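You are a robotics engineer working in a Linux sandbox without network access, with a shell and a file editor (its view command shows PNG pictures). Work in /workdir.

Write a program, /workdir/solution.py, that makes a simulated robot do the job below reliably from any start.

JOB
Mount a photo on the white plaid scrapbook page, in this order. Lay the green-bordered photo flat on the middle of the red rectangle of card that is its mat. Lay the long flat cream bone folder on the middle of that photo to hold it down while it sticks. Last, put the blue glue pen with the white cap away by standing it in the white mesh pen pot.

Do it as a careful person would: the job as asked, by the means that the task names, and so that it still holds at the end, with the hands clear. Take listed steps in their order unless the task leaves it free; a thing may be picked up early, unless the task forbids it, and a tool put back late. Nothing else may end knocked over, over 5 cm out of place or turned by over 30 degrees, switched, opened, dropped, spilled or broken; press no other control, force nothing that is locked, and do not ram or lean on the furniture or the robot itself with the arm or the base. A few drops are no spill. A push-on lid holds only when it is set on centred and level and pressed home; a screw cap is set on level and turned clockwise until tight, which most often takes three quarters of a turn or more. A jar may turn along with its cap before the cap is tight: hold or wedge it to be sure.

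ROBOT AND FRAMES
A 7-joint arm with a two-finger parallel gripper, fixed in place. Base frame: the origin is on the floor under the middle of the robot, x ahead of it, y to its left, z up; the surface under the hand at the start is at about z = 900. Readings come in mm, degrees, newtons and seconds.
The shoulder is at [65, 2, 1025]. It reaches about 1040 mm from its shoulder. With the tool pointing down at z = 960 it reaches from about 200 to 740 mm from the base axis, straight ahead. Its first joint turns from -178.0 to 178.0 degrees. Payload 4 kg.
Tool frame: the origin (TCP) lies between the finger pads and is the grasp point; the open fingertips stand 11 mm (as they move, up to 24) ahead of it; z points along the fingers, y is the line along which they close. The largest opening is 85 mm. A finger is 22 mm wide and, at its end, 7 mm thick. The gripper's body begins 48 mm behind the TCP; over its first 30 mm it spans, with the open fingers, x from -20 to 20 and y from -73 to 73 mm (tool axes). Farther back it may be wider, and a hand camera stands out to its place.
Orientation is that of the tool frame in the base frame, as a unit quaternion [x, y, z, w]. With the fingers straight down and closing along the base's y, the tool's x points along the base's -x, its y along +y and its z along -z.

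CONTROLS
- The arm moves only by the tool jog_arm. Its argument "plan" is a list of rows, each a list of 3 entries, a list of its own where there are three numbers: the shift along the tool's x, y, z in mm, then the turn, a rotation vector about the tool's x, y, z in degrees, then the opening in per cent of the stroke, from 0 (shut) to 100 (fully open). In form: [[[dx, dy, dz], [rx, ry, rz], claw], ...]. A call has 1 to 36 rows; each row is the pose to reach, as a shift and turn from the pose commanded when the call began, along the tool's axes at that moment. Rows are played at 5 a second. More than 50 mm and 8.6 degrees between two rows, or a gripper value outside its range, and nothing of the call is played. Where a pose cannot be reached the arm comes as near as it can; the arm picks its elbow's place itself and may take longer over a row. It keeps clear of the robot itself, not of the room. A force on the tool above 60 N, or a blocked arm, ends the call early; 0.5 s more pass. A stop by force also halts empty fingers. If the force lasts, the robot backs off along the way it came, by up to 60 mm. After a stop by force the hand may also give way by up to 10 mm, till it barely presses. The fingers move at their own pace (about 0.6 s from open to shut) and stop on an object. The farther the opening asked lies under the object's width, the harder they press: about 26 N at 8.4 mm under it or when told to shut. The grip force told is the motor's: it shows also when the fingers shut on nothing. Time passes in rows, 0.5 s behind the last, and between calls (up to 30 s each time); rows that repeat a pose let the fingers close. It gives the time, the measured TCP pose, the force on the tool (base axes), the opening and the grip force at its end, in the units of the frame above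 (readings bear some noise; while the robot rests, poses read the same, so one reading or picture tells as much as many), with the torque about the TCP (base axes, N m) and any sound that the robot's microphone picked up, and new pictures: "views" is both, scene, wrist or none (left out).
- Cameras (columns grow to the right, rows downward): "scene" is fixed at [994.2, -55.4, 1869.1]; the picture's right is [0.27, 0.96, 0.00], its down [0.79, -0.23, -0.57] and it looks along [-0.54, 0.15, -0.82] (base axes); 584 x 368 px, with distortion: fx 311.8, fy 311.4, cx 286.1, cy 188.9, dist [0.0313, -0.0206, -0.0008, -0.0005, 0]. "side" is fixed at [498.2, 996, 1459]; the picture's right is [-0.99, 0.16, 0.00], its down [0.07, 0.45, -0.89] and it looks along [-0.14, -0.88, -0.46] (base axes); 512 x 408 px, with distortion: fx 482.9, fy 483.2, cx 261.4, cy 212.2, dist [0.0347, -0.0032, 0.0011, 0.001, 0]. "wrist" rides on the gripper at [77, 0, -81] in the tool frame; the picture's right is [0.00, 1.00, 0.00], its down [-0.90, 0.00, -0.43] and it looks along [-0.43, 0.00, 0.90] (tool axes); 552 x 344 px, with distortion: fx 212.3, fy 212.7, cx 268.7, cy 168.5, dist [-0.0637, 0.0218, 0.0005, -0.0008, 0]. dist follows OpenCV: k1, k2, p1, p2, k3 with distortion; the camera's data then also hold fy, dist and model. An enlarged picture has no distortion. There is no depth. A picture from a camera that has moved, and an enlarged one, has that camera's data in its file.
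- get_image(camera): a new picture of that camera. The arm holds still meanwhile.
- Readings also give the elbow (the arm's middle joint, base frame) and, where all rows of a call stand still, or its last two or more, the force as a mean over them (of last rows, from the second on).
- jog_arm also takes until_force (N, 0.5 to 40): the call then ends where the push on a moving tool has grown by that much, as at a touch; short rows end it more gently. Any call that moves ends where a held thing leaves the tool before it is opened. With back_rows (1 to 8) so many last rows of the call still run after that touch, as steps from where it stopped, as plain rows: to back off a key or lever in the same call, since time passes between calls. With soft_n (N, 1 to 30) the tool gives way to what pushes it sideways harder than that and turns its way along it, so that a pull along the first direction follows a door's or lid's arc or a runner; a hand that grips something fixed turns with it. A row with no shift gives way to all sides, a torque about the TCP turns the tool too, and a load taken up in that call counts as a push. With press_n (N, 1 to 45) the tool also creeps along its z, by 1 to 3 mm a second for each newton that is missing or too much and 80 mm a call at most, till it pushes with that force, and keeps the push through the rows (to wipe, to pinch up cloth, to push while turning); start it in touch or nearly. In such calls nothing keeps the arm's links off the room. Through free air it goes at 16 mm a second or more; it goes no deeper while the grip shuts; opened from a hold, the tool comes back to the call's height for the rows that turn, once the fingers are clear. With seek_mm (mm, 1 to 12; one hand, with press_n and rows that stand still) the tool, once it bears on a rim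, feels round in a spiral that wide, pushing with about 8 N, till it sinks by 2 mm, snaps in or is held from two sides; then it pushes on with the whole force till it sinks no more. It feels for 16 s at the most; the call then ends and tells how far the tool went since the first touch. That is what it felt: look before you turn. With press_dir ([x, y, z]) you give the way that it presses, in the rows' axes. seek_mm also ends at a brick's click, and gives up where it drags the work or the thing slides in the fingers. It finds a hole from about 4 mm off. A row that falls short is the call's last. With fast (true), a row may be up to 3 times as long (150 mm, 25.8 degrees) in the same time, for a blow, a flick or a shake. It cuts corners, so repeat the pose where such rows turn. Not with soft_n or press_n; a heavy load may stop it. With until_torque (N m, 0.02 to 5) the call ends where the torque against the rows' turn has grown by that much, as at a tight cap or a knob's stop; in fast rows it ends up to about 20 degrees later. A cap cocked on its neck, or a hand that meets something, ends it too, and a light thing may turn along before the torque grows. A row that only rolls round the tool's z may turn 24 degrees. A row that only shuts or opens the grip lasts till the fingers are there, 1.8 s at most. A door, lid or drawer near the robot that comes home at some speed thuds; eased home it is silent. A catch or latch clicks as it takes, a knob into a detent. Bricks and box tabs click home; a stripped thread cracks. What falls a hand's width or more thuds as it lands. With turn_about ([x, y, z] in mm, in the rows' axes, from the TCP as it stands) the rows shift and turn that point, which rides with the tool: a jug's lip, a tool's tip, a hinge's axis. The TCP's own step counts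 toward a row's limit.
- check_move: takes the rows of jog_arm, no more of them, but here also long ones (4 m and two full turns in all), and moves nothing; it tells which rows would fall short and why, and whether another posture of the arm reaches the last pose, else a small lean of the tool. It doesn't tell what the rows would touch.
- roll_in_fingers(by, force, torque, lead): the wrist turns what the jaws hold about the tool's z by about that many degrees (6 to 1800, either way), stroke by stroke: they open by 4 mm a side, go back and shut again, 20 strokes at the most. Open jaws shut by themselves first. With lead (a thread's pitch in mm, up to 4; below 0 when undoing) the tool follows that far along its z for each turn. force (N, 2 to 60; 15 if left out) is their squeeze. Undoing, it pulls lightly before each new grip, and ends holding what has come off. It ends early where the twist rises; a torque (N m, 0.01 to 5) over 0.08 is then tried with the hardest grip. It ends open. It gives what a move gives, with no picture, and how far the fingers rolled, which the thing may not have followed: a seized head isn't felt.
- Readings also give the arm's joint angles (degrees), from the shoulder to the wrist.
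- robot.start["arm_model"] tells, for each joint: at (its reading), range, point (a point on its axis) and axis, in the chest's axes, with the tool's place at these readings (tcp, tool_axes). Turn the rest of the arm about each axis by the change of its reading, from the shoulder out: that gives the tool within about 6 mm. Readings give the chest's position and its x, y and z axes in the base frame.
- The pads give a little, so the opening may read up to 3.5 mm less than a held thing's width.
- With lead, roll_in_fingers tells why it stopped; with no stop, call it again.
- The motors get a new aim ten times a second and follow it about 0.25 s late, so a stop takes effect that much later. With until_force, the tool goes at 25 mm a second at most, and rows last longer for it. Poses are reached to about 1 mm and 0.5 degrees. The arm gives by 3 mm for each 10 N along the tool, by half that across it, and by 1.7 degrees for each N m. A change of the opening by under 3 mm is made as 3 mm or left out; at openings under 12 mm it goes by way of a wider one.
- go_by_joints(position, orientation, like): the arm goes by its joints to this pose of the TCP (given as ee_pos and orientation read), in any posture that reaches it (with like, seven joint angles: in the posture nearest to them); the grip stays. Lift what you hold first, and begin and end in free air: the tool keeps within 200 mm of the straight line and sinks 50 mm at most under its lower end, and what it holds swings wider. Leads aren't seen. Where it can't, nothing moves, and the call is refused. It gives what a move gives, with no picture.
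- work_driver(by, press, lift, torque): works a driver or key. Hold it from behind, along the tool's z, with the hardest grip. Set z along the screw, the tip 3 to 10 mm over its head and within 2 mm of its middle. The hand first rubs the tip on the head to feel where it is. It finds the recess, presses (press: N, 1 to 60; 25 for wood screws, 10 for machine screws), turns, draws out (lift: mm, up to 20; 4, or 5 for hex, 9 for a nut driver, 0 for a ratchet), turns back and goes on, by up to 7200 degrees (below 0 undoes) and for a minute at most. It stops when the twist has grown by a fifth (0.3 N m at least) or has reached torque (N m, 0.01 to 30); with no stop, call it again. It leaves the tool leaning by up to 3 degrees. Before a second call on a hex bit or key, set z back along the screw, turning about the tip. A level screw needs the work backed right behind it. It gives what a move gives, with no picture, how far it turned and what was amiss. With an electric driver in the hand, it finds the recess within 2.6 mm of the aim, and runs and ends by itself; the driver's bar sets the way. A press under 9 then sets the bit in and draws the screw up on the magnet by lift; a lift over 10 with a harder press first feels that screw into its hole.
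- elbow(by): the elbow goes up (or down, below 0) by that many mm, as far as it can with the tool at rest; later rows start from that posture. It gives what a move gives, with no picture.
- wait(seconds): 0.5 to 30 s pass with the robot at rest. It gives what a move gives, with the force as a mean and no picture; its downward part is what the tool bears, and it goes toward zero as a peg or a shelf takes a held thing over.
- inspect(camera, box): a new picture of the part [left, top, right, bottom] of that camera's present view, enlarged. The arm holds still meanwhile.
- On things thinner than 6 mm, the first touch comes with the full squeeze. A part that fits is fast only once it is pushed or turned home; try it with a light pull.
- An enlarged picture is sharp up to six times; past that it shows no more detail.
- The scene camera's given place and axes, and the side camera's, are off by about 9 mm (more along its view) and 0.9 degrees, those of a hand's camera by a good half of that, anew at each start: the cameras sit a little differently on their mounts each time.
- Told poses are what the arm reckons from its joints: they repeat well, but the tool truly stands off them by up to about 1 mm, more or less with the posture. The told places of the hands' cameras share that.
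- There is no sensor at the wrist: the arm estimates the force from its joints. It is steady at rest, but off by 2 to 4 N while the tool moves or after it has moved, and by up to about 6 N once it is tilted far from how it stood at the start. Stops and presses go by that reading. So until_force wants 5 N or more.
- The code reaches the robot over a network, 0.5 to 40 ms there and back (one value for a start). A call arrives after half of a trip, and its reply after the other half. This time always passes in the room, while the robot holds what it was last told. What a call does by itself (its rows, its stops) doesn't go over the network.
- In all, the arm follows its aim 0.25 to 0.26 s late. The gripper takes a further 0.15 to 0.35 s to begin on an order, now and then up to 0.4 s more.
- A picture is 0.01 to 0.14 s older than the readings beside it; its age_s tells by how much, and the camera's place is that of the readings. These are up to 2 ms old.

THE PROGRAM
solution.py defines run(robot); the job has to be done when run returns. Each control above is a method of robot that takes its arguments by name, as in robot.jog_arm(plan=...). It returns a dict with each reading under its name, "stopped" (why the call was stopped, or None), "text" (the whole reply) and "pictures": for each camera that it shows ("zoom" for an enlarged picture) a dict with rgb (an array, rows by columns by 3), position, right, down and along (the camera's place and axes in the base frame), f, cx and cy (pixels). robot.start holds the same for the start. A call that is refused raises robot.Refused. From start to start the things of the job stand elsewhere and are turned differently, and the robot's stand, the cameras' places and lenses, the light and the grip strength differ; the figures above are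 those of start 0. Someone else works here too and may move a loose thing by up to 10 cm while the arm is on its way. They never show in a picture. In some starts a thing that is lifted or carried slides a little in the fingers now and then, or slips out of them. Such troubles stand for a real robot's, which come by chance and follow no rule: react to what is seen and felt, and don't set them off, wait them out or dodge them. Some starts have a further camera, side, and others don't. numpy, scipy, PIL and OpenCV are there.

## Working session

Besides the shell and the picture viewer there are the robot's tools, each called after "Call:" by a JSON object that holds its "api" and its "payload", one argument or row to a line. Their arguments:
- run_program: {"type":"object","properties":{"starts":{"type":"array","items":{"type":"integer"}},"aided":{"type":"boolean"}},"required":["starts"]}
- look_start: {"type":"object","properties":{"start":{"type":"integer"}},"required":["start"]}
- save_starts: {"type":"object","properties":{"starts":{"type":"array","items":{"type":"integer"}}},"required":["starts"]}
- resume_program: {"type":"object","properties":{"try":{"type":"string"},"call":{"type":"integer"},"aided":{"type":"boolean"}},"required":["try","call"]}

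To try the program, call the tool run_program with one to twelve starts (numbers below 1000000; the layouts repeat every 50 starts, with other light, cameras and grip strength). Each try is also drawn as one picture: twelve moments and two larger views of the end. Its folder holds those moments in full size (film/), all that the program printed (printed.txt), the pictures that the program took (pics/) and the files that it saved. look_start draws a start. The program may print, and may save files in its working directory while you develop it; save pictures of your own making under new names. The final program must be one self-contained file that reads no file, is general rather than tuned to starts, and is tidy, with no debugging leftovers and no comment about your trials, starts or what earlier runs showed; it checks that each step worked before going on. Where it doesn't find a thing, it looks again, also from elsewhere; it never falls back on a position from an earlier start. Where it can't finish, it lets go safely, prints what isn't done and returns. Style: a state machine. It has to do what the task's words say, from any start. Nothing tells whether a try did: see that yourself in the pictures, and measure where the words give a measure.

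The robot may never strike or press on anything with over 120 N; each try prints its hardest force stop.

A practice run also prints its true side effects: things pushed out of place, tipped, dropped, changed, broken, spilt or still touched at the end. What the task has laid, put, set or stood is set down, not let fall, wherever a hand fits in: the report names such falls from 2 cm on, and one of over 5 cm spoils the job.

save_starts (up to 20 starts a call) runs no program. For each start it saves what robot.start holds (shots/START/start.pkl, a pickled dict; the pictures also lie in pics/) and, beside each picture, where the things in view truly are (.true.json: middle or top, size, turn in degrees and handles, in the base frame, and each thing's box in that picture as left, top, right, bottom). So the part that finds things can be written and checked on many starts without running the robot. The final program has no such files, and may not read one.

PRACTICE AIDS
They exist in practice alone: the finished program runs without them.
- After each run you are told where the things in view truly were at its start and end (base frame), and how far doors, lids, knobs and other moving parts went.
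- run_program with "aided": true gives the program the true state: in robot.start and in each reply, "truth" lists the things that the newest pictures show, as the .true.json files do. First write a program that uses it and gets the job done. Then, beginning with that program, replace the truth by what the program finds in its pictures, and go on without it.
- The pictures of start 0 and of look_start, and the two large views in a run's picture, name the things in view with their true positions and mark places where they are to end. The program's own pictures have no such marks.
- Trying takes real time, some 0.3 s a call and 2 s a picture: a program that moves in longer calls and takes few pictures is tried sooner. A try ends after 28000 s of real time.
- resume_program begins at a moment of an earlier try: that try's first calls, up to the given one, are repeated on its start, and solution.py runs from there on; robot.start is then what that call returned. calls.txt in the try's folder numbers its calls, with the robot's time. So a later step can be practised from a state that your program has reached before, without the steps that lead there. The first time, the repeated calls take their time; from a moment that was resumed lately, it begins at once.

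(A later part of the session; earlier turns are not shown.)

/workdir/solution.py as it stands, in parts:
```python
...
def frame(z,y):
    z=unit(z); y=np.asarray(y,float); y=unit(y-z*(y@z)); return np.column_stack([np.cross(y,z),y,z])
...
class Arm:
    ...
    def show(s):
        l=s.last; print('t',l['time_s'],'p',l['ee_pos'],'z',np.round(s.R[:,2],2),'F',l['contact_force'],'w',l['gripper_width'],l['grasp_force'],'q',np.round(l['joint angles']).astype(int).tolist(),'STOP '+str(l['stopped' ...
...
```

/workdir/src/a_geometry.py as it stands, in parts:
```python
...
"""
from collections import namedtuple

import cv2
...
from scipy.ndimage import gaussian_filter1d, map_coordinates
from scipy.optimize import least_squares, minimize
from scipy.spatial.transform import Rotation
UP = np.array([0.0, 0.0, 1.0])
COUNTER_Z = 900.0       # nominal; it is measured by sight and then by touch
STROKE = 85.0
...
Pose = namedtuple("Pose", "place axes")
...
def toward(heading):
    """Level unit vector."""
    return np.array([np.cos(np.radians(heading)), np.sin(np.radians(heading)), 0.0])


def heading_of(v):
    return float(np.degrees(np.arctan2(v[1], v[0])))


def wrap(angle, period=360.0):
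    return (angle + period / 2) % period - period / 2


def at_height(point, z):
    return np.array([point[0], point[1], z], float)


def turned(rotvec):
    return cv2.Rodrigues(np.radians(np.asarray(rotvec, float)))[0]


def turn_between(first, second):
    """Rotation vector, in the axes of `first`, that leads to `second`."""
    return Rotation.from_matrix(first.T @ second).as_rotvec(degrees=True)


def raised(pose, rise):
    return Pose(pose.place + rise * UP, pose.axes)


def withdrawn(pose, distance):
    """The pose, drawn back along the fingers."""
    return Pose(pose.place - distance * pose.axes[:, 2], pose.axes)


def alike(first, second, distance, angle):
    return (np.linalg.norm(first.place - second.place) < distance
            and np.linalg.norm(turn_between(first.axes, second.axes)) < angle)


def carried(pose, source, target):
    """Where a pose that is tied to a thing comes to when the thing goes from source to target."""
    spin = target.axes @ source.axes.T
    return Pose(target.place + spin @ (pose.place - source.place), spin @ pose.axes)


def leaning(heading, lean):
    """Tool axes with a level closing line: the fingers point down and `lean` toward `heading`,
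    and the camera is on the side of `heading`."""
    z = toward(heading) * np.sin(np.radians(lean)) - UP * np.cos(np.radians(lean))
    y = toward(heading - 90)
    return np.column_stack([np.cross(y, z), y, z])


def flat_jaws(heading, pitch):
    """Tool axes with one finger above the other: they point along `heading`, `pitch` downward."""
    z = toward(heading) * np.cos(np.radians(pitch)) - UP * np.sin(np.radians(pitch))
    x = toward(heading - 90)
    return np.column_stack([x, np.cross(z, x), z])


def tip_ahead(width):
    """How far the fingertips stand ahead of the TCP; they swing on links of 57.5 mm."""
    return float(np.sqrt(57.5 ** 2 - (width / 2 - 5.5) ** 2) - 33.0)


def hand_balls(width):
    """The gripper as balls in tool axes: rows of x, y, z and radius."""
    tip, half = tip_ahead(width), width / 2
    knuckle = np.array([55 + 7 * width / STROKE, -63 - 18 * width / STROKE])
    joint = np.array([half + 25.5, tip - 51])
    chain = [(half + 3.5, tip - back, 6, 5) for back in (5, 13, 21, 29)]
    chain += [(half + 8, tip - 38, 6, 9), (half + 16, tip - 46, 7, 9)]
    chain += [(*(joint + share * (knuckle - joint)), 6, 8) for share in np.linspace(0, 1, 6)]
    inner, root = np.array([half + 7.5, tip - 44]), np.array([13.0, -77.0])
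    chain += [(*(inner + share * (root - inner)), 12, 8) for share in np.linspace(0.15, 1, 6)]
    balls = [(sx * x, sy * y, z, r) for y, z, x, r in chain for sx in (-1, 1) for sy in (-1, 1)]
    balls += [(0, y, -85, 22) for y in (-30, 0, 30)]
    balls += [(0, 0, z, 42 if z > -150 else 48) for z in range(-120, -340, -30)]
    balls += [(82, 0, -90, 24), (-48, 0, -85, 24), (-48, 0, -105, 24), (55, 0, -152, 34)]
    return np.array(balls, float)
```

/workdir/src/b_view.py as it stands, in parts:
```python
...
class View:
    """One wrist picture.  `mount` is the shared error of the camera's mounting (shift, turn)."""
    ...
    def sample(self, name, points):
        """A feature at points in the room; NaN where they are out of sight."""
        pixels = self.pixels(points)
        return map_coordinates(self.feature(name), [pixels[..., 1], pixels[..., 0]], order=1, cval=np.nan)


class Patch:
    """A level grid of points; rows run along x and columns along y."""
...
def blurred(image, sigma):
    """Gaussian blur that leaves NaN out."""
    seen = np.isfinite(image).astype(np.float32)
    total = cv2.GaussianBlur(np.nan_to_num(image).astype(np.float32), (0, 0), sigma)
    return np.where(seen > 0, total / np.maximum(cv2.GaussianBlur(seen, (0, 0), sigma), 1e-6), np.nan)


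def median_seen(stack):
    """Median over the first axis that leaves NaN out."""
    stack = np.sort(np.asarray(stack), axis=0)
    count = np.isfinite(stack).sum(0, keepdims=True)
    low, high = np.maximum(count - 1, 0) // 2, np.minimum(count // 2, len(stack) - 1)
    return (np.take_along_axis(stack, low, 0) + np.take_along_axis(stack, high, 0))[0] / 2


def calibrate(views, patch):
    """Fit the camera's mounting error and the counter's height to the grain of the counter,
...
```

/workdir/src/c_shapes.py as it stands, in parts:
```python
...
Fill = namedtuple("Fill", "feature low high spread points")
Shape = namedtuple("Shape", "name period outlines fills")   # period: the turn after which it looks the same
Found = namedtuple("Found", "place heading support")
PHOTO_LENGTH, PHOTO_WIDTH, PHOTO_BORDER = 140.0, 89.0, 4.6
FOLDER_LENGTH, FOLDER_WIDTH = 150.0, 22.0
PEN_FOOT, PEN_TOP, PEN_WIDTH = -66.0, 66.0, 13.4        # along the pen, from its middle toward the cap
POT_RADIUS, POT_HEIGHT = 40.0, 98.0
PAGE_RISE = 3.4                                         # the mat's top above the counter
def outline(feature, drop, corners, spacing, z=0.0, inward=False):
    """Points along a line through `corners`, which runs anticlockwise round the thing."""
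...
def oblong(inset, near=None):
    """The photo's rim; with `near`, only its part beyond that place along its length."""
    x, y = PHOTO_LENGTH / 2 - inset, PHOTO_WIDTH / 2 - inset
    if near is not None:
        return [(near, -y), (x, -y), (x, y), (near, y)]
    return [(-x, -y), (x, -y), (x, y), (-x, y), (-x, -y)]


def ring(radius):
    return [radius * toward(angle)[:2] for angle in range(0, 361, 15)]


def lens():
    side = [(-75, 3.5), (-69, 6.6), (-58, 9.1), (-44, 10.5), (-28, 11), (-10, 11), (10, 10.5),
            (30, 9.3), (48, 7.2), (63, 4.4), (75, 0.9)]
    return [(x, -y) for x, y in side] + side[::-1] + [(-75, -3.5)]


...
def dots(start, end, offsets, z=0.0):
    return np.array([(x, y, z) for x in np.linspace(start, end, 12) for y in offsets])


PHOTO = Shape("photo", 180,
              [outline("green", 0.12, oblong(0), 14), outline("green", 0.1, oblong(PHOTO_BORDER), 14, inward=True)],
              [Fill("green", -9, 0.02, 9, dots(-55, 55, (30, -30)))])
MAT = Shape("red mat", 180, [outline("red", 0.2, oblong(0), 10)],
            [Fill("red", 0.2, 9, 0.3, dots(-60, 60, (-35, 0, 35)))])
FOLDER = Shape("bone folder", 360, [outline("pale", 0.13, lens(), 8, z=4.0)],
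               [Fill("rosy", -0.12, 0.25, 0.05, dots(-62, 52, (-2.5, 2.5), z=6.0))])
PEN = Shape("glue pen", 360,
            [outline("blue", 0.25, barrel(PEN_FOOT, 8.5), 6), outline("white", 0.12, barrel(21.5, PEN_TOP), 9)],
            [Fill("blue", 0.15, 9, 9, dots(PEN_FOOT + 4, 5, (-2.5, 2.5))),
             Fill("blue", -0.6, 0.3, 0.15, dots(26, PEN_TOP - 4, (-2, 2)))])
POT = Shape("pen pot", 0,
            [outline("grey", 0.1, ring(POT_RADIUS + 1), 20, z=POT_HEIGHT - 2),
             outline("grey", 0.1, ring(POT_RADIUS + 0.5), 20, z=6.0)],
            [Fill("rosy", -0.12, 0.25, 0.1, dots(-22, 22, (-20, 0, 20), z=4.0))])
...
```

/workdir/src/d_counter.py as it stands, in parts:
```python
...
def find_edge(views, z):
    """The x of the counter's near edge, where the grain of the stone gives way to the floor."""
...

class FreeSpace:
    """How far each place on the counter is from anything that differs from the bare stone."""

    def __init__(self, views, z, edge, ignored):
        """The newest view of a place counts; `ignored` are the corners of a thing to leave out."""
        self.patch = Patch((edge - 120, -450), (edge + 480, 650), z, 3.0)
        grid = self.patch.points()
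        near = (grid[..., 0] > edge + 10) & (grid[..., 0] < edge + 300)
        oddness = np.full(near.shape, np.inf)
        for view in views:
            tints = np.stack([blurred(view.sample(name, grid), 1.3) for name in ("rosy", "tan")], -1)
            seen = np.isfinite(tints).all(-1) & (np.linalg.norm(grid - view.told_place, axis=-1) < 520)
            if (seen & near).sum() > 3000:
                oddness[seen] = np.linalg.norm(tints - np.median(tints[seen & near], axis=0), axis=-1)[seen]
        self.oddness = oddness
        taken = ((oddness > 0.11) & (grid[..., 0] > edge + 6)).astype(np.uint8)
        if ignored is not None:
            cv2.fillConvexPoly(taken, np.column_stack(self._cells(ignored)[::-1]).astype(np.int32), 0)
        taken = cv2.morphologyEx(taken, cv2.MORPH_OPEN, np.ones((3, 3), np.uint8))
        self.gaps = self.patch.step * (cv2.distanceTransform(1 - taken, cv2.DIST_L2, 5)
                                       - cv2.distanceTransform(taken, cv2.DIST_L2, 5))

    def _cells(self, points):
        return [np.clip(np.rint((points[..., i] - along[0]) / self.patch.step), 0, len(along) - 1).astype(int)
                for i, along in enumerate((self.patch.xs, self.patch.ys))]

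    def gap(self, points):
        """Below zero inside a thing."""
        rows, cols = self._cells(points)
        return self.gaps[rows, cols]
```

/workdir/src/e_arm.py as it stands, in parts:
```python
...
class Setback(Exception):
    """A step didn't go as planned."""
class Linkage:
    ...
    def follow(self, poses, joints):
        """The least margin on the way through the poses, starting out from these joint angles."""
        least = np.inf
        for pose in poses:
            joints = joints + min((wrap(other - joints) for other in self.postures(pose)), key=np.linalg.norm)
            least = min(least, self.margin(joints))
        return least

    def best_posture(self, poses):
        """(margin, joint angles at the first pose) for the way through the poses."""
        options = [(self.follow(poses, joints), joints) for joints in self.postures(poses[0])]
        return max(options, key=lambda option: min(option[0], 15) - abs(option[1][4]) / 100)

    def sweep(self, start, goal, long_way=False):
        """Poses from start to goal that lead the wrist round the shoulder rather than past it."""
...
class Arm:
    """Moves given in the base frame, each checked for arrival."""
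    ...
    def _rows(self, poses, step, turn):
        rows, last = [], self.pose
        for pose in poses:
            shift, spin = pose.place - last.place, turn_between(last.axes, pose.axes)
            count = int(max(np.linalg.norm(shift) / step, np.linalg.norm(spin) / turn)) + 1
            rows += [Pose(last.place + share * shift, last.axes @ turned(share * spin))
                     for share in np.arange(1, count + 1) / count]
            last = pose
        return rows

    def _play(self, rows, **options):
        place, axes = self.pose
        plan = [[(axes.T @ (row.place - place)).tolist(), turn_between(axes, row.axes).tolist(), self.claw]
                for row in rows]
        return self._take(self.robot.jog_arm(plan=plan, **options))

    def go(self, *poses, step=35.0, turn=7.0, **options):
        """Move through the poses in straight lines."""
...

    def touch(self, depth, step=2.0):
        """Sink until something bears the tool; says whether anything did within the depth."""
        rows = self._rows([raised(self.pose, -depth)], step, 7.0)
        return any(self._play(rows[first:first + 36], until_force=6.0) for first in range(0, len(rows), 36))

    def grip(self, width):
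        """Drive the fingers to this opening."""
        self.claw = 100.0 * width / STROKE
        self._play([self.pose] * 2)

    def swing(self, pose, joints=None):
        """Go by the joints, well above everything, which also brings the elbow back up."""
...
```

View /workdir/v/a.png

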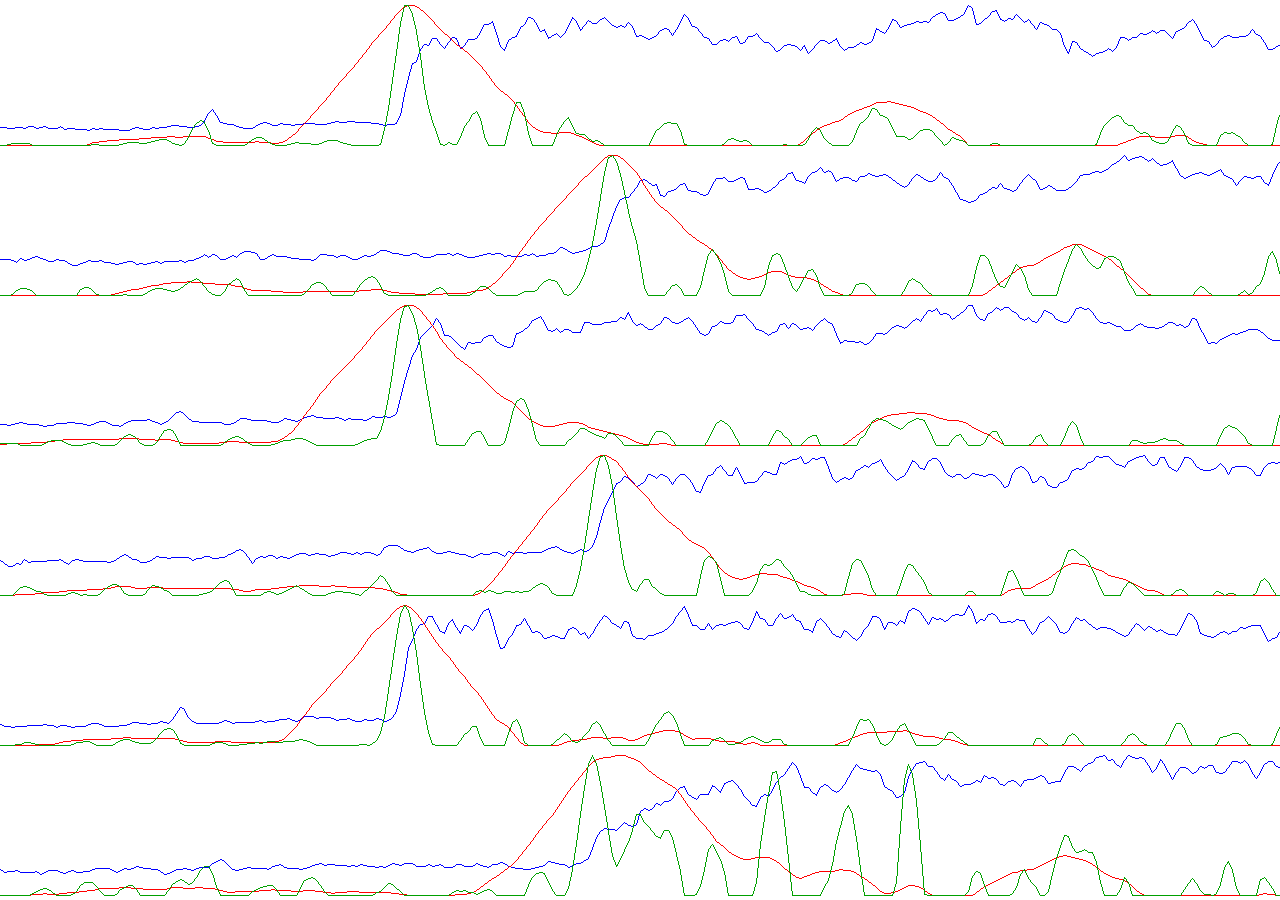

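```bash
cd /workdir; python - <<'E'
s=open('/workdir/src/a_geometry.py').read()
s=s.replace('''def carried(pose''','''def between(start, goal, count):
    """Evenly spaced poses on the straight way; the last one is the goal."""
    shift, spin = goal.place - start.place, turn_between(start.axes, goal.axes)
    return [Pose(start.place + share * shift, start.axes @ turned(share * spin))
            for share in np.arange(1, count + 1) / count]


def lying(place, heading):
    """The pose of a flat or long thing; its x axis runs along its length."""
    return Pose(np.array(place, float), turned(heading * UP))


def reversed_ends(thing):
    return Pose(thing.place, turned(180 * UP) @ thing.axes)


def points_of(pose, local):
    """Points given in the pose's own axes, in the base frame."""
    local = np.asarray(local, float)
    return pose.place + local @ pose.axes.T[:local.shape[-1]]


def carried(pose''')
s=s.replace('''def hand_balls(width):''','''@lru_cache
def hand_balls(width):''')
s=s.replace('''from collections import namedtuple
''','''from collections import Counter, namedtuple
from enum import Enum, auto
from functools import lru_cache
from itertools import product
''')
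s=s.replace("least_squares, minimize","least_squares")
open('/workdir/src/a_geometry.py','w').write(s)

s=open('/workdir/src/e_arm.py').read()
a=s.index("            shift, spin = pose.place - last.place"); b=s.index("            last = pose\n")
s=s[:a]+'''            shift, spin = pose.place - last.place, turn_between(last.axes, pose.axes)
            rows += between(last, pose, int(max(np.linalg.norm(shift) / step, np.linalg.norm(spin) / turn)) + 1)
'''+s[b:]
open('/workdir/src/e_arm.py','w').write(s)

s=open('/workdir/src/c_shapes.py').read()
s=s.replace('''Shape = namedtuple("Shape", "name period outlines fills")   # period: the turn after which it looks the same''',
'''# A shape looks the same after a turn by `period`, lies `rise` above the counter and counts as seen from `sure` on.
Shape = namedtuple("Shape", "name period rise sure outlines fills")''')
s=s.replace('Shape("photo", 180,','Shape("photo", 180, 0.3, 0.5,').replace('Shape("red mat", 180,','Shape("red mat", 180, PAGE_RISE, 0.75,')
s=s.replace('Shape("bone folder", 360,','Shape("bone folder", 360, 0.0, 0.75,').replace('Shape("glue pen", 360,','Shape("glue pen", 360, 8.0, 0.7,').replace('Shape("pen pot", 0,','Shape("pen pot", 0, 0.0, 0.45,')
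s=s.replace('''[Fill("green", -9, 0.02, 9, dots(-55, 55, (30, -30)))])''','''[Fill("green", -9, 0.02, 9, np.vstack([dots(-58, -44, (-22, 0, 22)), dots(44, 58, (-22, 0, 22))]))])''')
open('/workdir/src/c_shapes.py','w').write(s)

s=open('/workdir/src/d_counter.py').read()
a=s.index('class FreeSpace'); b=s.index('    def _cells')
s=s[:a]+'''class FreeSpace:
    """How far each place on the counter is from anything that isn't bare stone."""

    def __init__(self, views, z, edge, cleared, blocked):
        """`cleared` and `blocked` are outlines to leave out and to put in, whatever the views show."""
        self.patch = Patch((edge - 120, -450), (edge + 480, 650), z, 3.0)
        grid = self.patch.points()
        near = (grid[..., 0] > edge + 10) & (grid[..., 0] < edge + 300)
        layers = []
        for view in views:
            tints = np.stack([blurred(view.sample(name, grid), 1.3) for name in ("rosy", "tan")], -1)
            tints[np.linalg.norm(grid - view.told_place, axis=-1) > 520] = np.nan
            if np.isfinite(tints[near]).sum() > 6000:
                layers.append(np.linalg.norm(tints - median_seen(tints[near]), axis=-1))
        taken = (~(median_seen(layers) < 0.12) & (grid[..., 0] > edge + 6)).astype(np.uint8)
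        taken = cv2.morphologyEx(taken, cv2.MORPH_OPEN, np.ones((3, 3), np.uint8))
        for value, outlines in enumerate((cleared, blocked)):
            for corners in outlines:
                cv2.fillConvexPoly(taken, np.column_stack(self._cells(corners)[::-1]).astype(np.int32), value)
        self.gaps = self.patch.step * (cv2.distanceTransform(1 - taken, cv2.DIST_L2, 5)
                                       - cv2.distanceTransform(taken, cv2.DIST_L2, 5))

'''+s[b:]
open('/workdir/src/d_counter.py','w').write(s)
E
cat > src/f_scene.py <<'E'


# ------------------------------------------------------------------ what is known of the scene

HIGH = 190.0            # above the counter, where the hand clears everything
LOOKOUTS = [((300, -150, 230), -90, 0), ((400, 0, 250), 0, 0), ((540, -100, 270), -10, 25),
            ((420, 380, 250), 30, 0), ((300, 250, 280), 200, 0)]        # place, heading and lean
WORK_AREA = (130, -450), (880, 650)


class Scene:
    """Where the counter and the things on it are, kept up to date from the wrist camera."""

    def __init__(self, arm):
        self.arm = arm
        self.mount = np.zeros(6)
        self.z, self.edge = COUNTER_Z, None
        self.things = {}
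        self.survey_views = []
        self.rounds = 0

    def __getitem__(self, shape):
        return self.things[shape.name]

    def __setitem__(self, shape, pose):
        self.things[shape.name] = pose

    def look(self):
        return View(self.arm.robot.get_image(camera="wrist")["pictures"]["wrist"], self.mount, self.arm.width)

    def look_closely(self, points):
        """An enlarged view of these points."""
        view = self.look()
        pixels = view.pixels(points)
        box = np.clip([pixels.min(0), pixels.max(0)], 0, view.size).astype(int)
        if (box[1] - box[0]).min() < 20:
            return view
        reply = self.arm.robot.inspect(camera="wrist", box=box.ravel().tolist())
        return View(reply["pictures"]["zoom"], self.mount, self.arm.width)

    def look_round(self, lookouts=LOOKOUTS):
        """Views from the lookouts, which shift with each round."""
        shift = min(self.rounds, 1) * 35 * toward(137 * self.rounds)
        self.rounds += 1
        self.arm.rise(self.z + HIGH)
        views = []
        for place, heading, lean in lookouts:
            self.arm.swing(Pose(place + shift + self.z * UP, leaning(heading, lean)))
            views.append(self.look())
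        return views

    def survey(self):
        """Calibrate the camera, then find the counter's edge and a first place for each thing."""
        views = self.survey_views = self.look_round()
        fitted = calibrate(views, Patch((150, -450), (620, 650), self.z, 1.5))
        if fitted is None:
            raise Setback("the views of the counter don't agree")
        self.mount[:], self.z = fitted
        self.edge = find_edge(views, self.z)
        for shape in (PHOTO, MAT, FOLDER, PEN, POT):
            self._guess(shape, views)

    def _guess(self, shape, views):
        found = find(shape, views, Patch(*WORK_AREA, self.z + shape.rise, 2.0))
        self[shape] = lying(found.place, found.heading)

    def spot(self, shape, view):
        """Find the thing in the view, near its last known place; says whether it is there."""
        last = self[shape]
        found = find(shape, [view], Patch(last.place - 130, last.place + 130, last.place[2], 2.0))
        if found.support < shape.sure:
            return False
        heading = heading_of(last.axes[:, 0])
        self[shape] = lying(found.place, heading + (wrap(found.heading - heading, shape.period) if shape.period else 0))
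        return True

    def viewpoint(self, shape, side):
        """A high pose from which the camera looks down on the thing, from `side` mm to its left."""
        place = self[shape].place
        azimuth = heading_of(place - self.arm.linkage.shoulder)
        poses = [Pose(at_height(place, self.z + HIGH) + (30 - 3.2 * lean) * toward(azimuth) + side * toward(azimuth + 90),
                      leaning(azimuth, lean)) for lean in (25, 15, 35, 5, 45, -5, -15)]
        return first_fit(poses, lambda pose: self.arm.linkage.best_posture([pose])[0] - 8)

    def visit(self, shape):
        """Go and see the thing from above, and search for it if it isn't where it was."""
        for side in (0, 70, -70):
            self.arm.rise(self.z + HIGH)
            self.arm.swing(self.viewpoint(shape, side))
            if self.spot(shape, self.look()):
                return
            if side:
                self._guess(shape, self.look_round())
        raise Setback(f"the {shape.name} isn't to be seen")

    def unmoved(self, shape):
        """Look from here; says whether the thing, and the pot, are still about where the plan has them."""
        before, pot = self[shape], self[POT]
        view = self.look()
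        if not self.spot(shape, view):
            self.visit(shape)
            return False
        if shape is not POT:
            self.spot(POT, view)
        return alike(before, self[shape], 12.0, 8.0) and alike(pot, self[POT], 12.0, 8.0)

    def free_space(self, views, mover):
        """The free counter, for moving that thing about."""
        outlines = {PHOTO.name: oblong(-6), FOLDER.name: lens(), POT.name: ring(POT_RADIUS)}
        cleared = [points_of(self[mover], oblong(-10))]
        blocked = [points_of(self.things[name], corners) for name, corners in outlines.items() if name != mover.name]
        return FreeSpace(views, self.z, self.edge, cleared, blocked)

    def clearance(self, poses, width, load=np.zeros((0, 4))):
        """How near the hand and its load (balls in tool axes) come to the pot and to the robot's column."""
        balls = np.vstack([hand_balls(round(width)), load])
        centres = np.array([points_of(pose, balls[:, :3]) for pose in poses])
        gaps = []
        for top, radius in ((at_height(self[POT].place, self.z + POT_HEIGHT), POT_RADIUS + 1),
                            (self.arm.linkage.shoulder + 60 * UP, 66.0)):
            beside = np.linalg.norm(centres[..., :2] - top[:2], axis=-1) - radius
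            above = centres[..., 2] - top[2]
            outside = np.hypot(np.maximum(beside, 0), np.maximum(above, 0))
            gaps.append((outside + np.minimum(np.maximum(beside, above), 0) - balls[:, 3]).min())
        return float(min(gaps))

    def leeway(self, poses, width, load=np.zeros((0, 4)), joints=None):
        """From zero on, the way through the poses has joint travel and room to spare."""
        linkage = self.arm.linkage
        margin = linkage.best_posture(poses)[0] if joints is None else linkage.follow(poses, joints)
        return min(margin - 8, self.clearance(poses, width, load) - 12)
E
cat > src/g_plans.py <<'E'


# ------------------------------------------------------------------ plans

SLIDE_WIDTH = 34.0      # the opening with which two fingertips drag the photo
OVERHANG = 29.0         # of the middle of the photo's short side, beyond the counter's edge
BITE = 18.0             # how far the fingers reach onto the photo
PINCH_WIDTH = 34.0
LAY_PITCH = 33.0
# The fingertips' height over the mat and their lead on the flat photo's place, as its far end settles.
LAY_PATH = [(110, 21), (84, 25), (70, 17.5), (50, 7.5), (30, 1.5), (16, -1)]
FOLDER_OPENING, PEN_OPENING = 42.0, 36.0
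CAP_HOLD, CAP_LEAN = PEN_TOP - 14, 45.0
PEN_TILT, POT_FLOOR = 7.0, 5.0

Transfer = namedtuple("Transfer", "grasp goal lift long_way")


def first_fit(options, leeway):
    """The first option with a leeway from zero on, or else the one that comes nearest."""
    best, best_leeway = None, -np.inf
    for option in options:
        value = leeway(option)
        if value >= 0:
            return option
        if value > best_leeway:
            best, best_leeway = option, value
    return best


def pressing(photo):
    """The pose in which two fingertips rest on the photo's far half."""
    place = points_of(photo, [25, 0, tip_ahead(SLIDE_WIDTH)])
    return Pose(place, flat_jaws(heading_of(photo.axes[:, 0]), 90))


def holding(photo, pitch, height, lead):
    """The pose with the fingertips `height` above and `lead` ahead of their bite on the lying photo."""
    axes = flat_jaws(heading_of(photo.axes[:, 0]), pitch)
    return Pose(points_of(photo, [BITE - PHOTO_LENGTH / 2 + lead, 0, height]) - tip_ahead(0) * axes[:, 2], axes)


def pinch_path(photo):
    """From above the photo round the counter's edge, until the jaws lie above and below its overhang."""
    return [holding(photo, *stage) for stage in ((60, 170, 0), (20, 110, -20), (0, 0, -50), (0, 0, 0))]


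def plan_slide(scene, space):
    """Poses of the photo from where it lies to a free stretch of the counter's edge."""
    rim = outline("green", 0, oblong(0), 12).points

    def crowding(photos):
        cost = 0.0
        for photo in photos:
            press = pressing(photo)
            cost += max(0.0, 20 - space.gap(points_of(photo, rim)).min()) ** 2
            cost += max(0.0, -scene.leeway([press], SLIDE_WIDTH)) ** 2
        return cost

    def goal_cost(goal):
        leeway = scene.leeway(pinch_path(goal), PINCH_WIDTH)
        return (crowding([goal]) + max(0.0, 12 - leeway) ** 2 + abs(heading_of(goal.axes[:, 0]) - 30)
                + np.linalg.norm(goal.place - photo.place) / 20)

    def route_cost(route):
        turn = sum(np.linalg.norm(turn_between(a.axes, b.axes)) for a, b in zip(route, route[1:]))
        length = sum(np.linalg.norm(b.place - a.place) for a, b in zip(route, route[1:]))
        return crowding([pose for a, b in zip(route, route[1:]) for pose in between(a, b, 6)]) + (turn + length) / 10

    photo = scene[PHOTO]
    goal = min((lying([scene.edge - OVERHANG, y, photo.place[2]] + PHOTO_LENGTH / 2 * toward(heading), heading)
                for heading, y in product((20, 30, 40), range(-260, -20, 10))), key=goal_cost)
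    start = min(photo, reversed_ends(photo), key=lambda pose: np.linalg.norm(turn_between(pose.axes, goal.axes)))
    halfway = between(start, goal, 2)[0]
    vias = [Pose(halfway.place + [dx, dy, 0], pose.axes)
            for dx, dy, pose in product(range(-40, 121, 40), range(-120, 121, 40), (start, halfway, goal))]
    return min(([start, via, goal] for via in vias if via.place[0] >= goal.place[0]), key=route_cost)


def rod_grasp(rod, surface, along, way, lean, width):
    """The pose whose lowest fingertip edges meet the surface on both sides of a long thing, `along` from its middle."""
    axes = leaning(heading_of(rod.axes[:, 0]) + way, lean)
    lowest = axes @ [-np.copysign(11, lean), 0, tip_ahead(width)]
    return Pose(at_height(points_of(rod, [along, 0]), surface) - lowest, axes)


def rod_load(rod, grasp, length, radius):
    """A held long thing as balls in tool axes."""
    centres = points_of(rod, [(x, 0) for x in np.linspace(-length / 2, length / 2, 9)])
    return np.column_stack([(centres - grasp.place) @ grasp.axes, np.full(9, radius)])


def hovers(scene, grasp):
    """The poses from which the hand comes to a grasp, or leaves it: high above, and close by."""
    close = raised(withdrawn(grasp, 60), 15)
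    return [Pose(at_height(close.place, scene.z + HIGH), grasp.axes), close]


def carry_path(scene, start, release, lift, long_way):
    """From a grasp to just above the release."""
    height = release.place[2] + lift
    ends = [Pose(at_height(pose.place, height), pose.axes) for pose in (start, release)]
    return scene.arm.linkage.sweep(*ends, long_way) + [raised(release, 12)]


def plan_transfer(scene, rod, surface, length, opening, alongs, goals):
    """How to take a long thing to one of the goals: held near its middle, leaning little and carried low."""
    def leeway(transfer):
        grasp, goal, lift, long_way = transfer
        release = carried(grasp, rod, goal)
        arrive, leave = hovers(scene, grasp) + [grasp], [release] + hovers(scene, release)[::-1]
        ends = min(scene.leeway(arrive, opening), scene.leeway(leave, opening))
        if ends < -10:
            return ends - 100
        path = carry_path(scene, grasp, release, lift, long_way)
        return min(ends, scene.leeway([grasp] + path, opening, rod_load(rod, grasp, length, 8)))

    holds = sorted(product(alongs, (0, 180), (10, -10, 15, -15, 20, -20, 25, -25, 30, -30, 35, -35)),
                   key=lambda hold: abs(hold[0]) / 1.5 + abs(hold[2] - 1))
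    grasps = [rod_grasp(rod, surface, *hold, opening) for hold in holds]
    return first_fit((Transfer(grasp, goal, lift, long_way) for lift, grasp, goal, long_way
                      in product((40, 130), grasps, goals, (False, True))), leeway)


def cap_grasp(scene, pen):
    """A slanting hold on the cap, from which the pen can be turned upright."""
    return rod_grasp(pen, pen.place[2] - PEN_WIDTH / 2, CAP_HOLD, 180, CAP_LEAN, PEN_OPENING)


def cap_leeway(scene, pen):
    grasp = cap_grasp(scene, pen)
    return scene.leeway(hovers(scene, grasp) + [grasp], PEN_OPENING)


def pen_rests(scene, space):
    """A few poses on the bare counter in which the pen can be taken by its cap."""
    body = [(x, y) for x in range(-110, 111, 20) for y in (-15, 15)]

    def room(pen):
        points = points_of(pen, body)
        return min(space.gap(points).min(), points[:, 0].min() - scene.edge - 20, 60)

    pens = [lying([scene.edge + x, y, scene.z + PEN_WIDTH / 2], heading)
            for x, y, heading in product(range(100, 281, 20), range(-200, 400, 25), (-90, -60, 90, 60))]
    rests = []
    for pen in sorted(pens, key=lambda pen: np.linalg.norm(pen.place - scene[PEN].place) / 40 - room(pen)):
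        if cap_leeway(scene, pen) > 6 and not any(alike(pen, other, 500, 20) for other in rests):
            rests.append(pen)
            if len(rests) == 2:
                break
    return rests


def standing_pen(scene, side):
    """The pen on the pot's floor, tilted a little toward `side`, so that it comes to rest against the rim."""
    along = UP * np.cos(np.radians(PEN_TILT)) + toward(side) * np.sin(np.radians(PEN_TILT))
    across = toward(side - 90)
    foot = at_height(scene[POT].place, scene.z + POT_FLOOR) + 10 * toward(side)
    return Pose(foot - PEN_FOOT * along, np.column_stack([along, across, np.cross(along, across)]))


def pot_lookout(scene, side):
    """Where the camera sees the pot past the held pen."""
    place = at_height(scene[POT].place, scene.z + 250) + 40 * toward(side) + 60 * toward(side + 90)
    return Pose(place, leaning(side, -15))
E
cat > src/h_job.py <<'E'


# ------------------------------------------------------------------ the job

class State(Enum):
    SURVEY = auto()
    SLIDE_PHOTO = auto()
    PINCH_PHOTO = auto()
    LAY_PHOTO = auto()
    CHECK_PHOTO = auto()
    PICK_FOLDER = auto()
    LAY_FOLDER = auto()
    CHECK_FOLDER = auto()
    FIND_PEN = auto()
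    PICK_PEN = auto()
    REST_PEN = auto()
    TAKE_CAP = auto()
    STAND_PEN = auto()
    CHECK_PEN = auto()
    DONE = auto()


# Where to go on after a setback, once the hand is empty and clear.
FALLBACK = {State.PINCH_PHOTO: State.SLIDE_PHOTO, State.LAY_PHOTO: State.CHECK_PHOTO,
            State.LAY_FOLDER: State.CHECK_FOLDER, State.PICK_PEN: State.FIND_PEN, State.REST_PEN: State.FIND_PEN,
            State.TAKE_CAP: State.FIND_PEN, State.STAND_PEN: State.CHECK_PEN}
MOST_VISITS = 8
HELD_WIDTHS = {PHOTO.name: (0.4, 5.0), FOLDER.name: (14.0, 27.0), PEN.name: (8.0, 18.0)}


class Job:
    """Each state is a method of the same name that returns the next state."""

    def __init__(self, robot):
        self.arm = Arm(robot)
        self.scene = Scene(self.arm)
        self.to_do = {PHOTO.name: "the photo on the middle of its mat",
                      FOLDER.name: "the bone folder on the middle of the photo",
                      PEN.name: "the glue pen standing in the pot"}
        self.held = None        # the shape in the fingers
        self.grasp = None       # the tool's pose when they shut on it
        self.transfer = None
        self.rests = []

    def run(self):
        state, visits = State.SURVEY, Counter()
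        while state is not State.DONE and visits[state] < MOST_VISITS:
            visits[state] += 1
            try:
                state = getattr(self, state.name.lower())()
            except (Setback, self.arm.robot.Refused) as setback:
                print(f"{state.name}: {setback}")
                self.clear_hand()
                state = FALLBACK.get(state, state)
        self.clear_hand()
        print("Not done: " + "; ".join(self.to_do.values()) if self.to_do else "All done.")

    # ---- what the states share

    def holds(self):
        low, high = HELD_WIDTHS[self.held.name] if self.held else (0, 0)
        return low < self.arm.width < high

    def check_hold(self):
        if not self.holds():
            raise Setback(f"the {self.held.name} isn't in the fingers")

    def shut_on(self, shape):
        self.held, self.grasp = shape, self.arm.pose
        self.arm.grip(0.0)
        self.check_hold()

    def let_go(self, width):
        self.held = None
        self.arm.grip(width)

    def clear_hand(self):
        """Set down whatever is held, and raise the open hand."""
        arm = self.arm
        try:
            if self.holds():
                arm.touch(arm.pose.place[2] - self.scene.z, step=4.0)
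            self.let_go(max(arm.width, 30.0))
            arm.rise(self.scene.z + HIGH)
        except (Setback, arm.robot.Refused) as setback:
            print(f"The hand can't get clear: {setback}")

    def take_rod(self, shape, grasp, opening, onward):
        """Take the folder or the pen, unless a last look shows that it has moved; says whether it is held."""
        arm, scene = self.arm, self.scene
        planned = scene[shape]
        high, close = hovers(scene, grasp)
        arm.rise(scene.z + HIGH)
        arm.grip(STROKE)
        arm.swing(high, arm.linkage.best_posture([high, close, grasp] + onward)[1])
        if not scene.unmoved(shape):
            return False
        arm.grip(opening)
        arm.go(close)
        if not scene.unmoved(shape):
            return False
        grasp = carried(grasp, planned, scene[shape])
        arm.go(raised(grasp, 8), step=15.0)
        if not arm.touch(16, step=1.5) or arm.pose.place[2] > grasp.place[2] + 5.5:
            raise Setback(f"the fingertips didn't come down beside the {shape.name}")
        arm.go(raised(arm.pose, 1.0 + tip_ahead(HELD_WIDTHS[shape.name][1]) - tip_ahead(opening)))
        self.shut_on(shape)
        return True

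    def start_transfer(self, shape, surface, length, opening, alongs, goals):
        rod = self.scene[shape]
        self.transfer = grasp, goal, lift, long_way = plan_transfer(self.scene, rod, surface, length, opening, alongs, goals)
        onward = carry_path(self.scene, grasp, carried(grasp, rod, goal), lift, long_way)
        return self.take_rod(shape, grasp, opening, onward)

    def finish_transfer(self, opening):
        """Carry the held thing to its goal and set it down there."""
        arm, scene, shape = self.arm, self.scene, self.held
        _, goal, lift, long_way = self.transfer
        release = carried(self.grasp, scene[shape], goal)
        arm.go(*carry_path(scene, arm.pose, release, lift, long_way), step=25.0)
        self.check_hold()
        if not arm.touch(25, step=1.5):
            raise Setback(f"the {shape.name} found nothing to rest on")
        self.let_go(opening)
        scene[shape] = goal
        arm.go(*hovers(scene, arm.pose)[::-1], step=25.0)

    # ---- the states

    def survey(self):
        self.arm.grip(STROKE)
        self.scene.survey()
        self.scene.visit(MAT)
        return State.SLIDE_PHOTO

    def slide_photo(self):
        arm, scene = self.arm, self.scene
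        scene.visit(PHOTO)
        view = scene.look()
        for shape in (FOLDER, POT):
            scene.spot(shape, view)
        route = plan_slide(scene, scene.free_space(scene.survey_views + [view], PHOTO))
        scene[PHOTO] = route[0]
        press = pressing(route[0])
        arm.swing(raised(press, HIGH - 20))
        arm.grip(SLIDE_WIDTH)
        arm.go(raised(press, 80))
        if not scene.unmoved(PHOTO):
            return State.SLIDE_PHOTO
        route[0] = scene[PHOTO]
        press = pressing(route[0])
        arm.go(raised(press, 8), step=20.0)
        if not arm.touch(16, step=1.5):
            raise Setback("the fingertips didn't meet the photo")
        height = arm.pose.place[2]
        arm.go(*(Pose(at_height(pose.place, height), pose.axes) for pose in map(pressing, route[1:])),
               step=10.0, turn=4.0, press_n=6.0)
        scene[PHOTO] = route[-1]
        arm.go(raised(arm.pose, 15), raised(arm.pose, 110), step=20.0)
        return State.PINCH_PHOTO

    def pinch_photo(self):
        arm, scene = self.arm, self.scene
        arm.grip(PINCH_WIDTH)
        if not scene.unmoved(PHOTO):
            return State.SLIDE_PHOTO
        photo = scene[PHOTO]
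        if abs(scene.edge - points_of(photo, [-PHOTO_LENGTH / 2, 0])[0] - OVERHANG - 2) > 6:
            return State.SLIDE_PHOTO
        *approach, pinch = pinch_path(photo)
        arm.go(*approach)
        arm.go(pinch, step=10.0)
        self.shut_on(PHOTO)
        return State.LAY_PHOTO

    def lay_photo(self):
        arm, scene = self.arm, self.scene
        lifted = holding(scene[PHOTO], 22, 110, 15)
        arm.go(holding(scene[PHOTO], 8, 40, 3), lifted, step=15.0, turn=4.0)
        self.check_hold()
        mat = min(scene[MAT], reversed_ends(scene[MAT]), key=lambda pose: points_of(pose, [-70, 0])[0])
        scene[MAT] = mat
        above = holding(mat, LAY_PITCH, *LAY_PATH[0])
        middle = between(lifted, above, 2)[0]
        routes = [between(lifted, via, 6) + between(via, above, 6)
                  for via in (Pose(middle.place, turned(swerve * UP) @ middle.axes) for swerve in range(0, 91, 15))]
        arm.go(*first_fit(routes, lambda route: scene.leeway(route, 0, joints=arm.joints) - 4), step=25.0)
        self.check_hold()
        scene.look()
        arm.go(*(holding(mat, LAY_PITCH, *stage) for stage in LAY_PATH[1:]), step=8.0)
        scene.look_closely(points_of(mat, [(x, y, 0) for x in (-40, 100) for y in (-75, 75)]))
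        self.let_go(12.0)
        arm.go(Pose(arm.pose.place - 38 * mat.axes[:, 0], arm.pose.axes), step=8.0)
        arm.rise(scene.z + HIGH)
        scene[PHOTO] = mat
        return State.CHECK_PHOTO

    def check_photo(self):
        scene = self.scene
        self.arm.grip(STROKE)
        scene.visit(PHOTO)
        if not alike(scene[PHOTO], scene[MAT], 40.0, 180.0):
            return State.SLIDE_PHOTO
        del self.to_do[PHOTO.name]
        return State.PICK_FOLDER

    def pick_folder(self):
        scene = self.scene
        goals = [scene[PHOTO], reversed_ends(scene[PHOTO])]
        held = self.start_transfer(FOLDER, scene[FOLDER].place[2], FOLDER_LENGTH, FOLDER_OPENING,
                                   (0, 15, -15, 30, -30, 45, -45), goals)
        return State.LAY_FOLDER if held else State.PICK_FOLDER

    def lay_folder(self):
        self.finish_transfer(FOLDER_OPENING)
        return State.CHECK_FOLDER

    def check_folder(self):
        scene = self.scene
        self.arm.grip(STROKE)
        scene.visit(FOLDER)
        scene.spot(PHOTO, scene.look())
        if np.linalg.norm((scene[FOLDER].place - scene[PHOTO].place)[:2]) > 7:
            return State.PICK_FOLDER
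        del self.to_do[FOLDER.name]
        return State.FIND_PEN

    def find_pen(self):
        scene = self.scene
        self.arm.grip(STROKE)
        scene.visit(PEN)
        if cap_leeway(scene, scene[PEN]) >= 0:
            return State.TAKE_CAP
        views = scene.look_round([LOOKOUTS[i] for i in (0, 1, 3)])
        scene.spot(POT, views[-1])
        self.rests = pen_rests(scene, scene.free_space(views, PEN))
        return State.PICK_PEN

    def pick_pen(self):
        surface = self.scene[PEN].place[2] - PEN_WIDTH / 2
        held = self.start_transfer(PEN, surface, PEN_TOP - PEN_FOOT, PEN_OPENING, (-12, -30), self.rests)
        return State.REST_PEN if held else State.PICK_PEN

    def rest_pen(self):
        self.finish_transfer(PEN_OPENING)
        return State.FIND_PEN

    def take_cap(self):
        held = self.take_rod(PEN, cap_grasp(self.scene, self.scene[PEN]), PEN_OPENING, [])
        return State.STAND_PEN if held else State.FIND_PEN

    def stand_pen(self):
        arm, scene = self.arm, self.scene
        arm.rise(scene.z + HIGH - 30)
        self.check_hold()

        def path(side, long_way):
            release = carried(self.grasp, scene[PEN], standing_pen(scene, side))
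            return arm.linkage.sweep(arm.pose, pot_lookout(scene, side), long_way) + [raised(release, 120), release]

        heading = heading_of(-arm.pose.axes[:, 1]) - 90
        side, long_way = first_fit([(heading + turn, False) for turn in sorted(range(-160, 181, 20), key=abs)],
                                   lambda way: arm.linkage.follow(path(*way), arm.joints) - 12)
        arm.go(*path(side, long_way)[:-2], step=25.0)
        self.check_hold()
        if not scene.unmoved(POT):
            return State.STAND_PEN
        above, release = path(side, False)[-2:]
        arm.go(above, step=20.0)
        scene.look()
        self.check_hold()
        if not arm.touch(135, step=4.0) or arm.pose.place[2] > release.place[2] + 15:
            raise Setback("the pen didn't come down on the pot's floor")
        self.let_go(30.0)
        arm.go(withdrawn(arm.pose, 45), step=10.0)
        arm.rise(scene.z + HIGH)
        arm.go(pot_lookout(scene, side))
        return State.CHECK_PEN

    def check_pen(self):
        self.scene.look()
        self.scene.visit(POT)
        del self.to_do[PEN.name]
        return State.DONE


def run(robot):
    Job(robot).run()
E
python - <<'E'
s=open('/workdir/src/e_arm.py').read()
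s=s.replace('''    def touch(self''','''    def rise(self, z):
        if self.pose.place[2] < z - 10:
            self.go(raised(self.pose, z - self.pose.place[2]), step=25.0)

    def touch(self''')
s=s.replace('''        self.claw = 100.0 * width / STROKE
        self._play([self.pose] * 2)''','''        claw = min(100.0, 100.0 * width / STROKE)
        if abs(claw - self.claw) > 1:
            self.claw = claw
            self._play([self.pose] * 2)''')
open('/workdir/src/e_arm.py','w').write(s)
E
cat > hook.py <<'E'


# ================= development only
import json as _json
_log=open('log.txt','w')
def _p(*a):
    print(*a,file=_log,flush=True)
_NAMES={'photo':'green matted photo','red mat':'red matted photo','bone folder':'bone folder','glue pen':'glue pen','pen pot':'pen pot'}
_T={}
def _tpose(n):
    t=_T.get(_NAMES[n])
    if not t: return None
    c=np.array(t['centre'],float)
    if n=='glue pen': yaw=t['yaw']+90; c=c+5.5*toward(yaw)
    elif 'yaw' in t: yaw=t['yaw']
    else: yaw=heading_of(np.array(t['own_corners'][1])-t['own_corners'][0])+(90 if n=='photo' and 0 else 0)
    return c,yaw,t
class _Spy:
    def __init__(s,r): s.r=r; s.start=r.start; s.Refused=r.Refused; s.n=0
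    def __getattr__(s,name):
        f=getattr(s.r,name)
        def g(**kw):
            s.n+=1
            try: rep=f(**kw)
            except s.r.Refused as e:
                _p('  #%d %s REFUSED %s'%(s.n,name,e)); raise
            for t in rep.get('truth') or []:
                o=_T.get(t['name'])
                if o and t['name'] in _NAMES.values() and np.linalg.norm(np.array(o['centre'])-t['centre'])>3: _p('     truth moved',t['name'],o['centre'],'->',t['centre'],t.get('yaw'),t.get('tilt'))
                _T[t['name']]=t
            if 'ee_pos' in rep and name not in('get_image','inspect'):
                _p('  #%d %s%s t%.0f'%(s.n,name[:5],len(kw.get('plan',[])) or '',rep['time_s']),rep['ee_pos'],'F',rep['contact_force'],'w',rep['gripper_width'],'q',[int(x) for x in rep['joint angles']],rep['stopped'] or '',rep.get('sound') or '')
            else: _p('  #%d %s'%(s.n,name))
            return rep
        return g
_find=find
def find(shape,views,patch):
    f=_find(shape,views,patch); t=_tpose(shape.name); e=''
    if t: e='err %.1f %.1f %.1f'%(*(f.place-t[0])[:2],wrap(f.heading-t[1],shape.period or 1e-3))
    _p('     find',shape.name,len(views),np.round(f.place,1).tolist(),'%.1f s%.2f'%(f.heading,f.support),e)
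    return f
def _wrapstate(n):
    f=getattr(Job,n)
    def g(self):
        _p(n.upper())
        try: r=f(self)
        except Exception as e:
            _p('  EXC',repr(e)); raise
        if n=='survey': _p('     mount',self.scene.mount.round(2).tolist(),'z %.1f edge %.0f'%(self.scene.z,self.scene.edge))
        return r
    setattr(Job,n,g)
for _s in State:
    if hasattr(Job,_s.name.lower()): _wrapstate(_s.name.lower())
def run(robot):
    Job(_Spy(robot)).run()
E
cat > build.sh <<'E'
#!/bin/bash
cd /workdir
if [ "$1" = dev ]; then cat src/*.py hook.py > solution.py; else cat src/*.py > solution.py; fi
python -c "import ast;ast.parse(open('solution.py').read())"; wc -l solution.py
E
chmod +x build.sh; ./build.sh dev
```

```text
1271 solution.py
```

Call:
{"api": "run_program", "payload": {
  "starts": [0],
  "aided": true
}}

```text
start 0: the program ran to its end; ended at 217 s after 102 calls; force stops 0; side effects: none; picture: runs/009_start0/film.png
truly, at the start (base frame, mm): green matted photo middle [370.0, 80.0, 900.0], its own corners [[321.0, 147.0, 900.0], [330.0, 7.0, 900.0], [419.0, 13.0, 900.0], [410.0, 153.0, 900.0]], 100% lying open; red matted photo middle [735.0, 95.0, 903.0], its own corners [[692.0, 24.0, 903.0], [817.0, 86.0, 903.0], [778.0, 166.0, 903.0], [652.0, 104.0, 903.0]], 100% lying open; bone folder middle [398.0, 404.0, 903.0], turned -169.0 degrees; glue pen middle [732.0, -197.0, 909.0], turned -84.0 degrees; pen pot middle [255.0, 302.0, 949.0], turned 65.0 degrees; round paper ornament middle [608.0, -40.0, 905.0], turned 0.0 degrees; bow tail middle [584.0, -120.0, 906.0]; paper bell middle [599.0, -123.0, 905.0], turned 0.0 degrees; striped paper ornament middle [620.0, -82.0, 905.0], turned 1.0 degrees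; bow tail middle [625.0, -102.0, 904.0]; adhesive roll middle [361.0, -259.0, 910.0], turned 0.0 degrees; tape gun cover middle [335.0, -288.0, 934.0], turned to -0.0 degrees (shut 0.0, open 120.0); plaid scrapbook page middle [700.0, 0.0, 903.0], its own corners [[547.0, -152.0, 903.0], [852.0, -153.0, 903.0], [852.0, 152.0, 903.0], [548.0, 152.0, 903.0]], 100% lying open; tape gun middle [341.0, -322.0, 915.0], turned 0.0 degrees
truly, at the end (base frame, mm): green matted photo middle [734.0, 92.0, 904.0], its own corners [[777.0, 163.0, 904.0], [651.0, 101.0, 904.0], [691.0, 21.0, 904.0], [816.0, 84.0, 904.0]], 100% lying open; red matted photo middle [735.0, 95.0, 903.0], its own corners [[692.0, 24.0, 903.0], [817.0, 86.0, 903.0], [778.0, 166.0, 903.0], [652.0, 104.0, 903.0]], 100% lying open; bone folder middle [734.0, 92.0, 907.0], turned -154.0 degrees; glue pen middle [260.0, 281.0, 964.0], turned 20.0 degrees; pen pot middle [255.0, 302.0, 949.0], turned 65.0 degrees; pen cap middle [264.0, 272.0, 1012.0], turned 20.0 degrees
truly, parts that move: tape gun cover turns from 0 (shut) to 120 (open) degrees: -0 at the start, -0 to -0 on the way, -0 at the end; tape gun trigger slides from 0 (shut) to 6 (open) mm: -0 at the start, -0 to -0 on the way, -0 at the end; tape gun roller turns from 0 (shut) to 360 (open) degrees: 0 at the start, 0 to 0 on the way, 0 at the end; rubber roller turns from 0 (shut) to 360 (open) degrees: 0 at the start, 0 to 0 on the way, 0 at the end
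All done.
```

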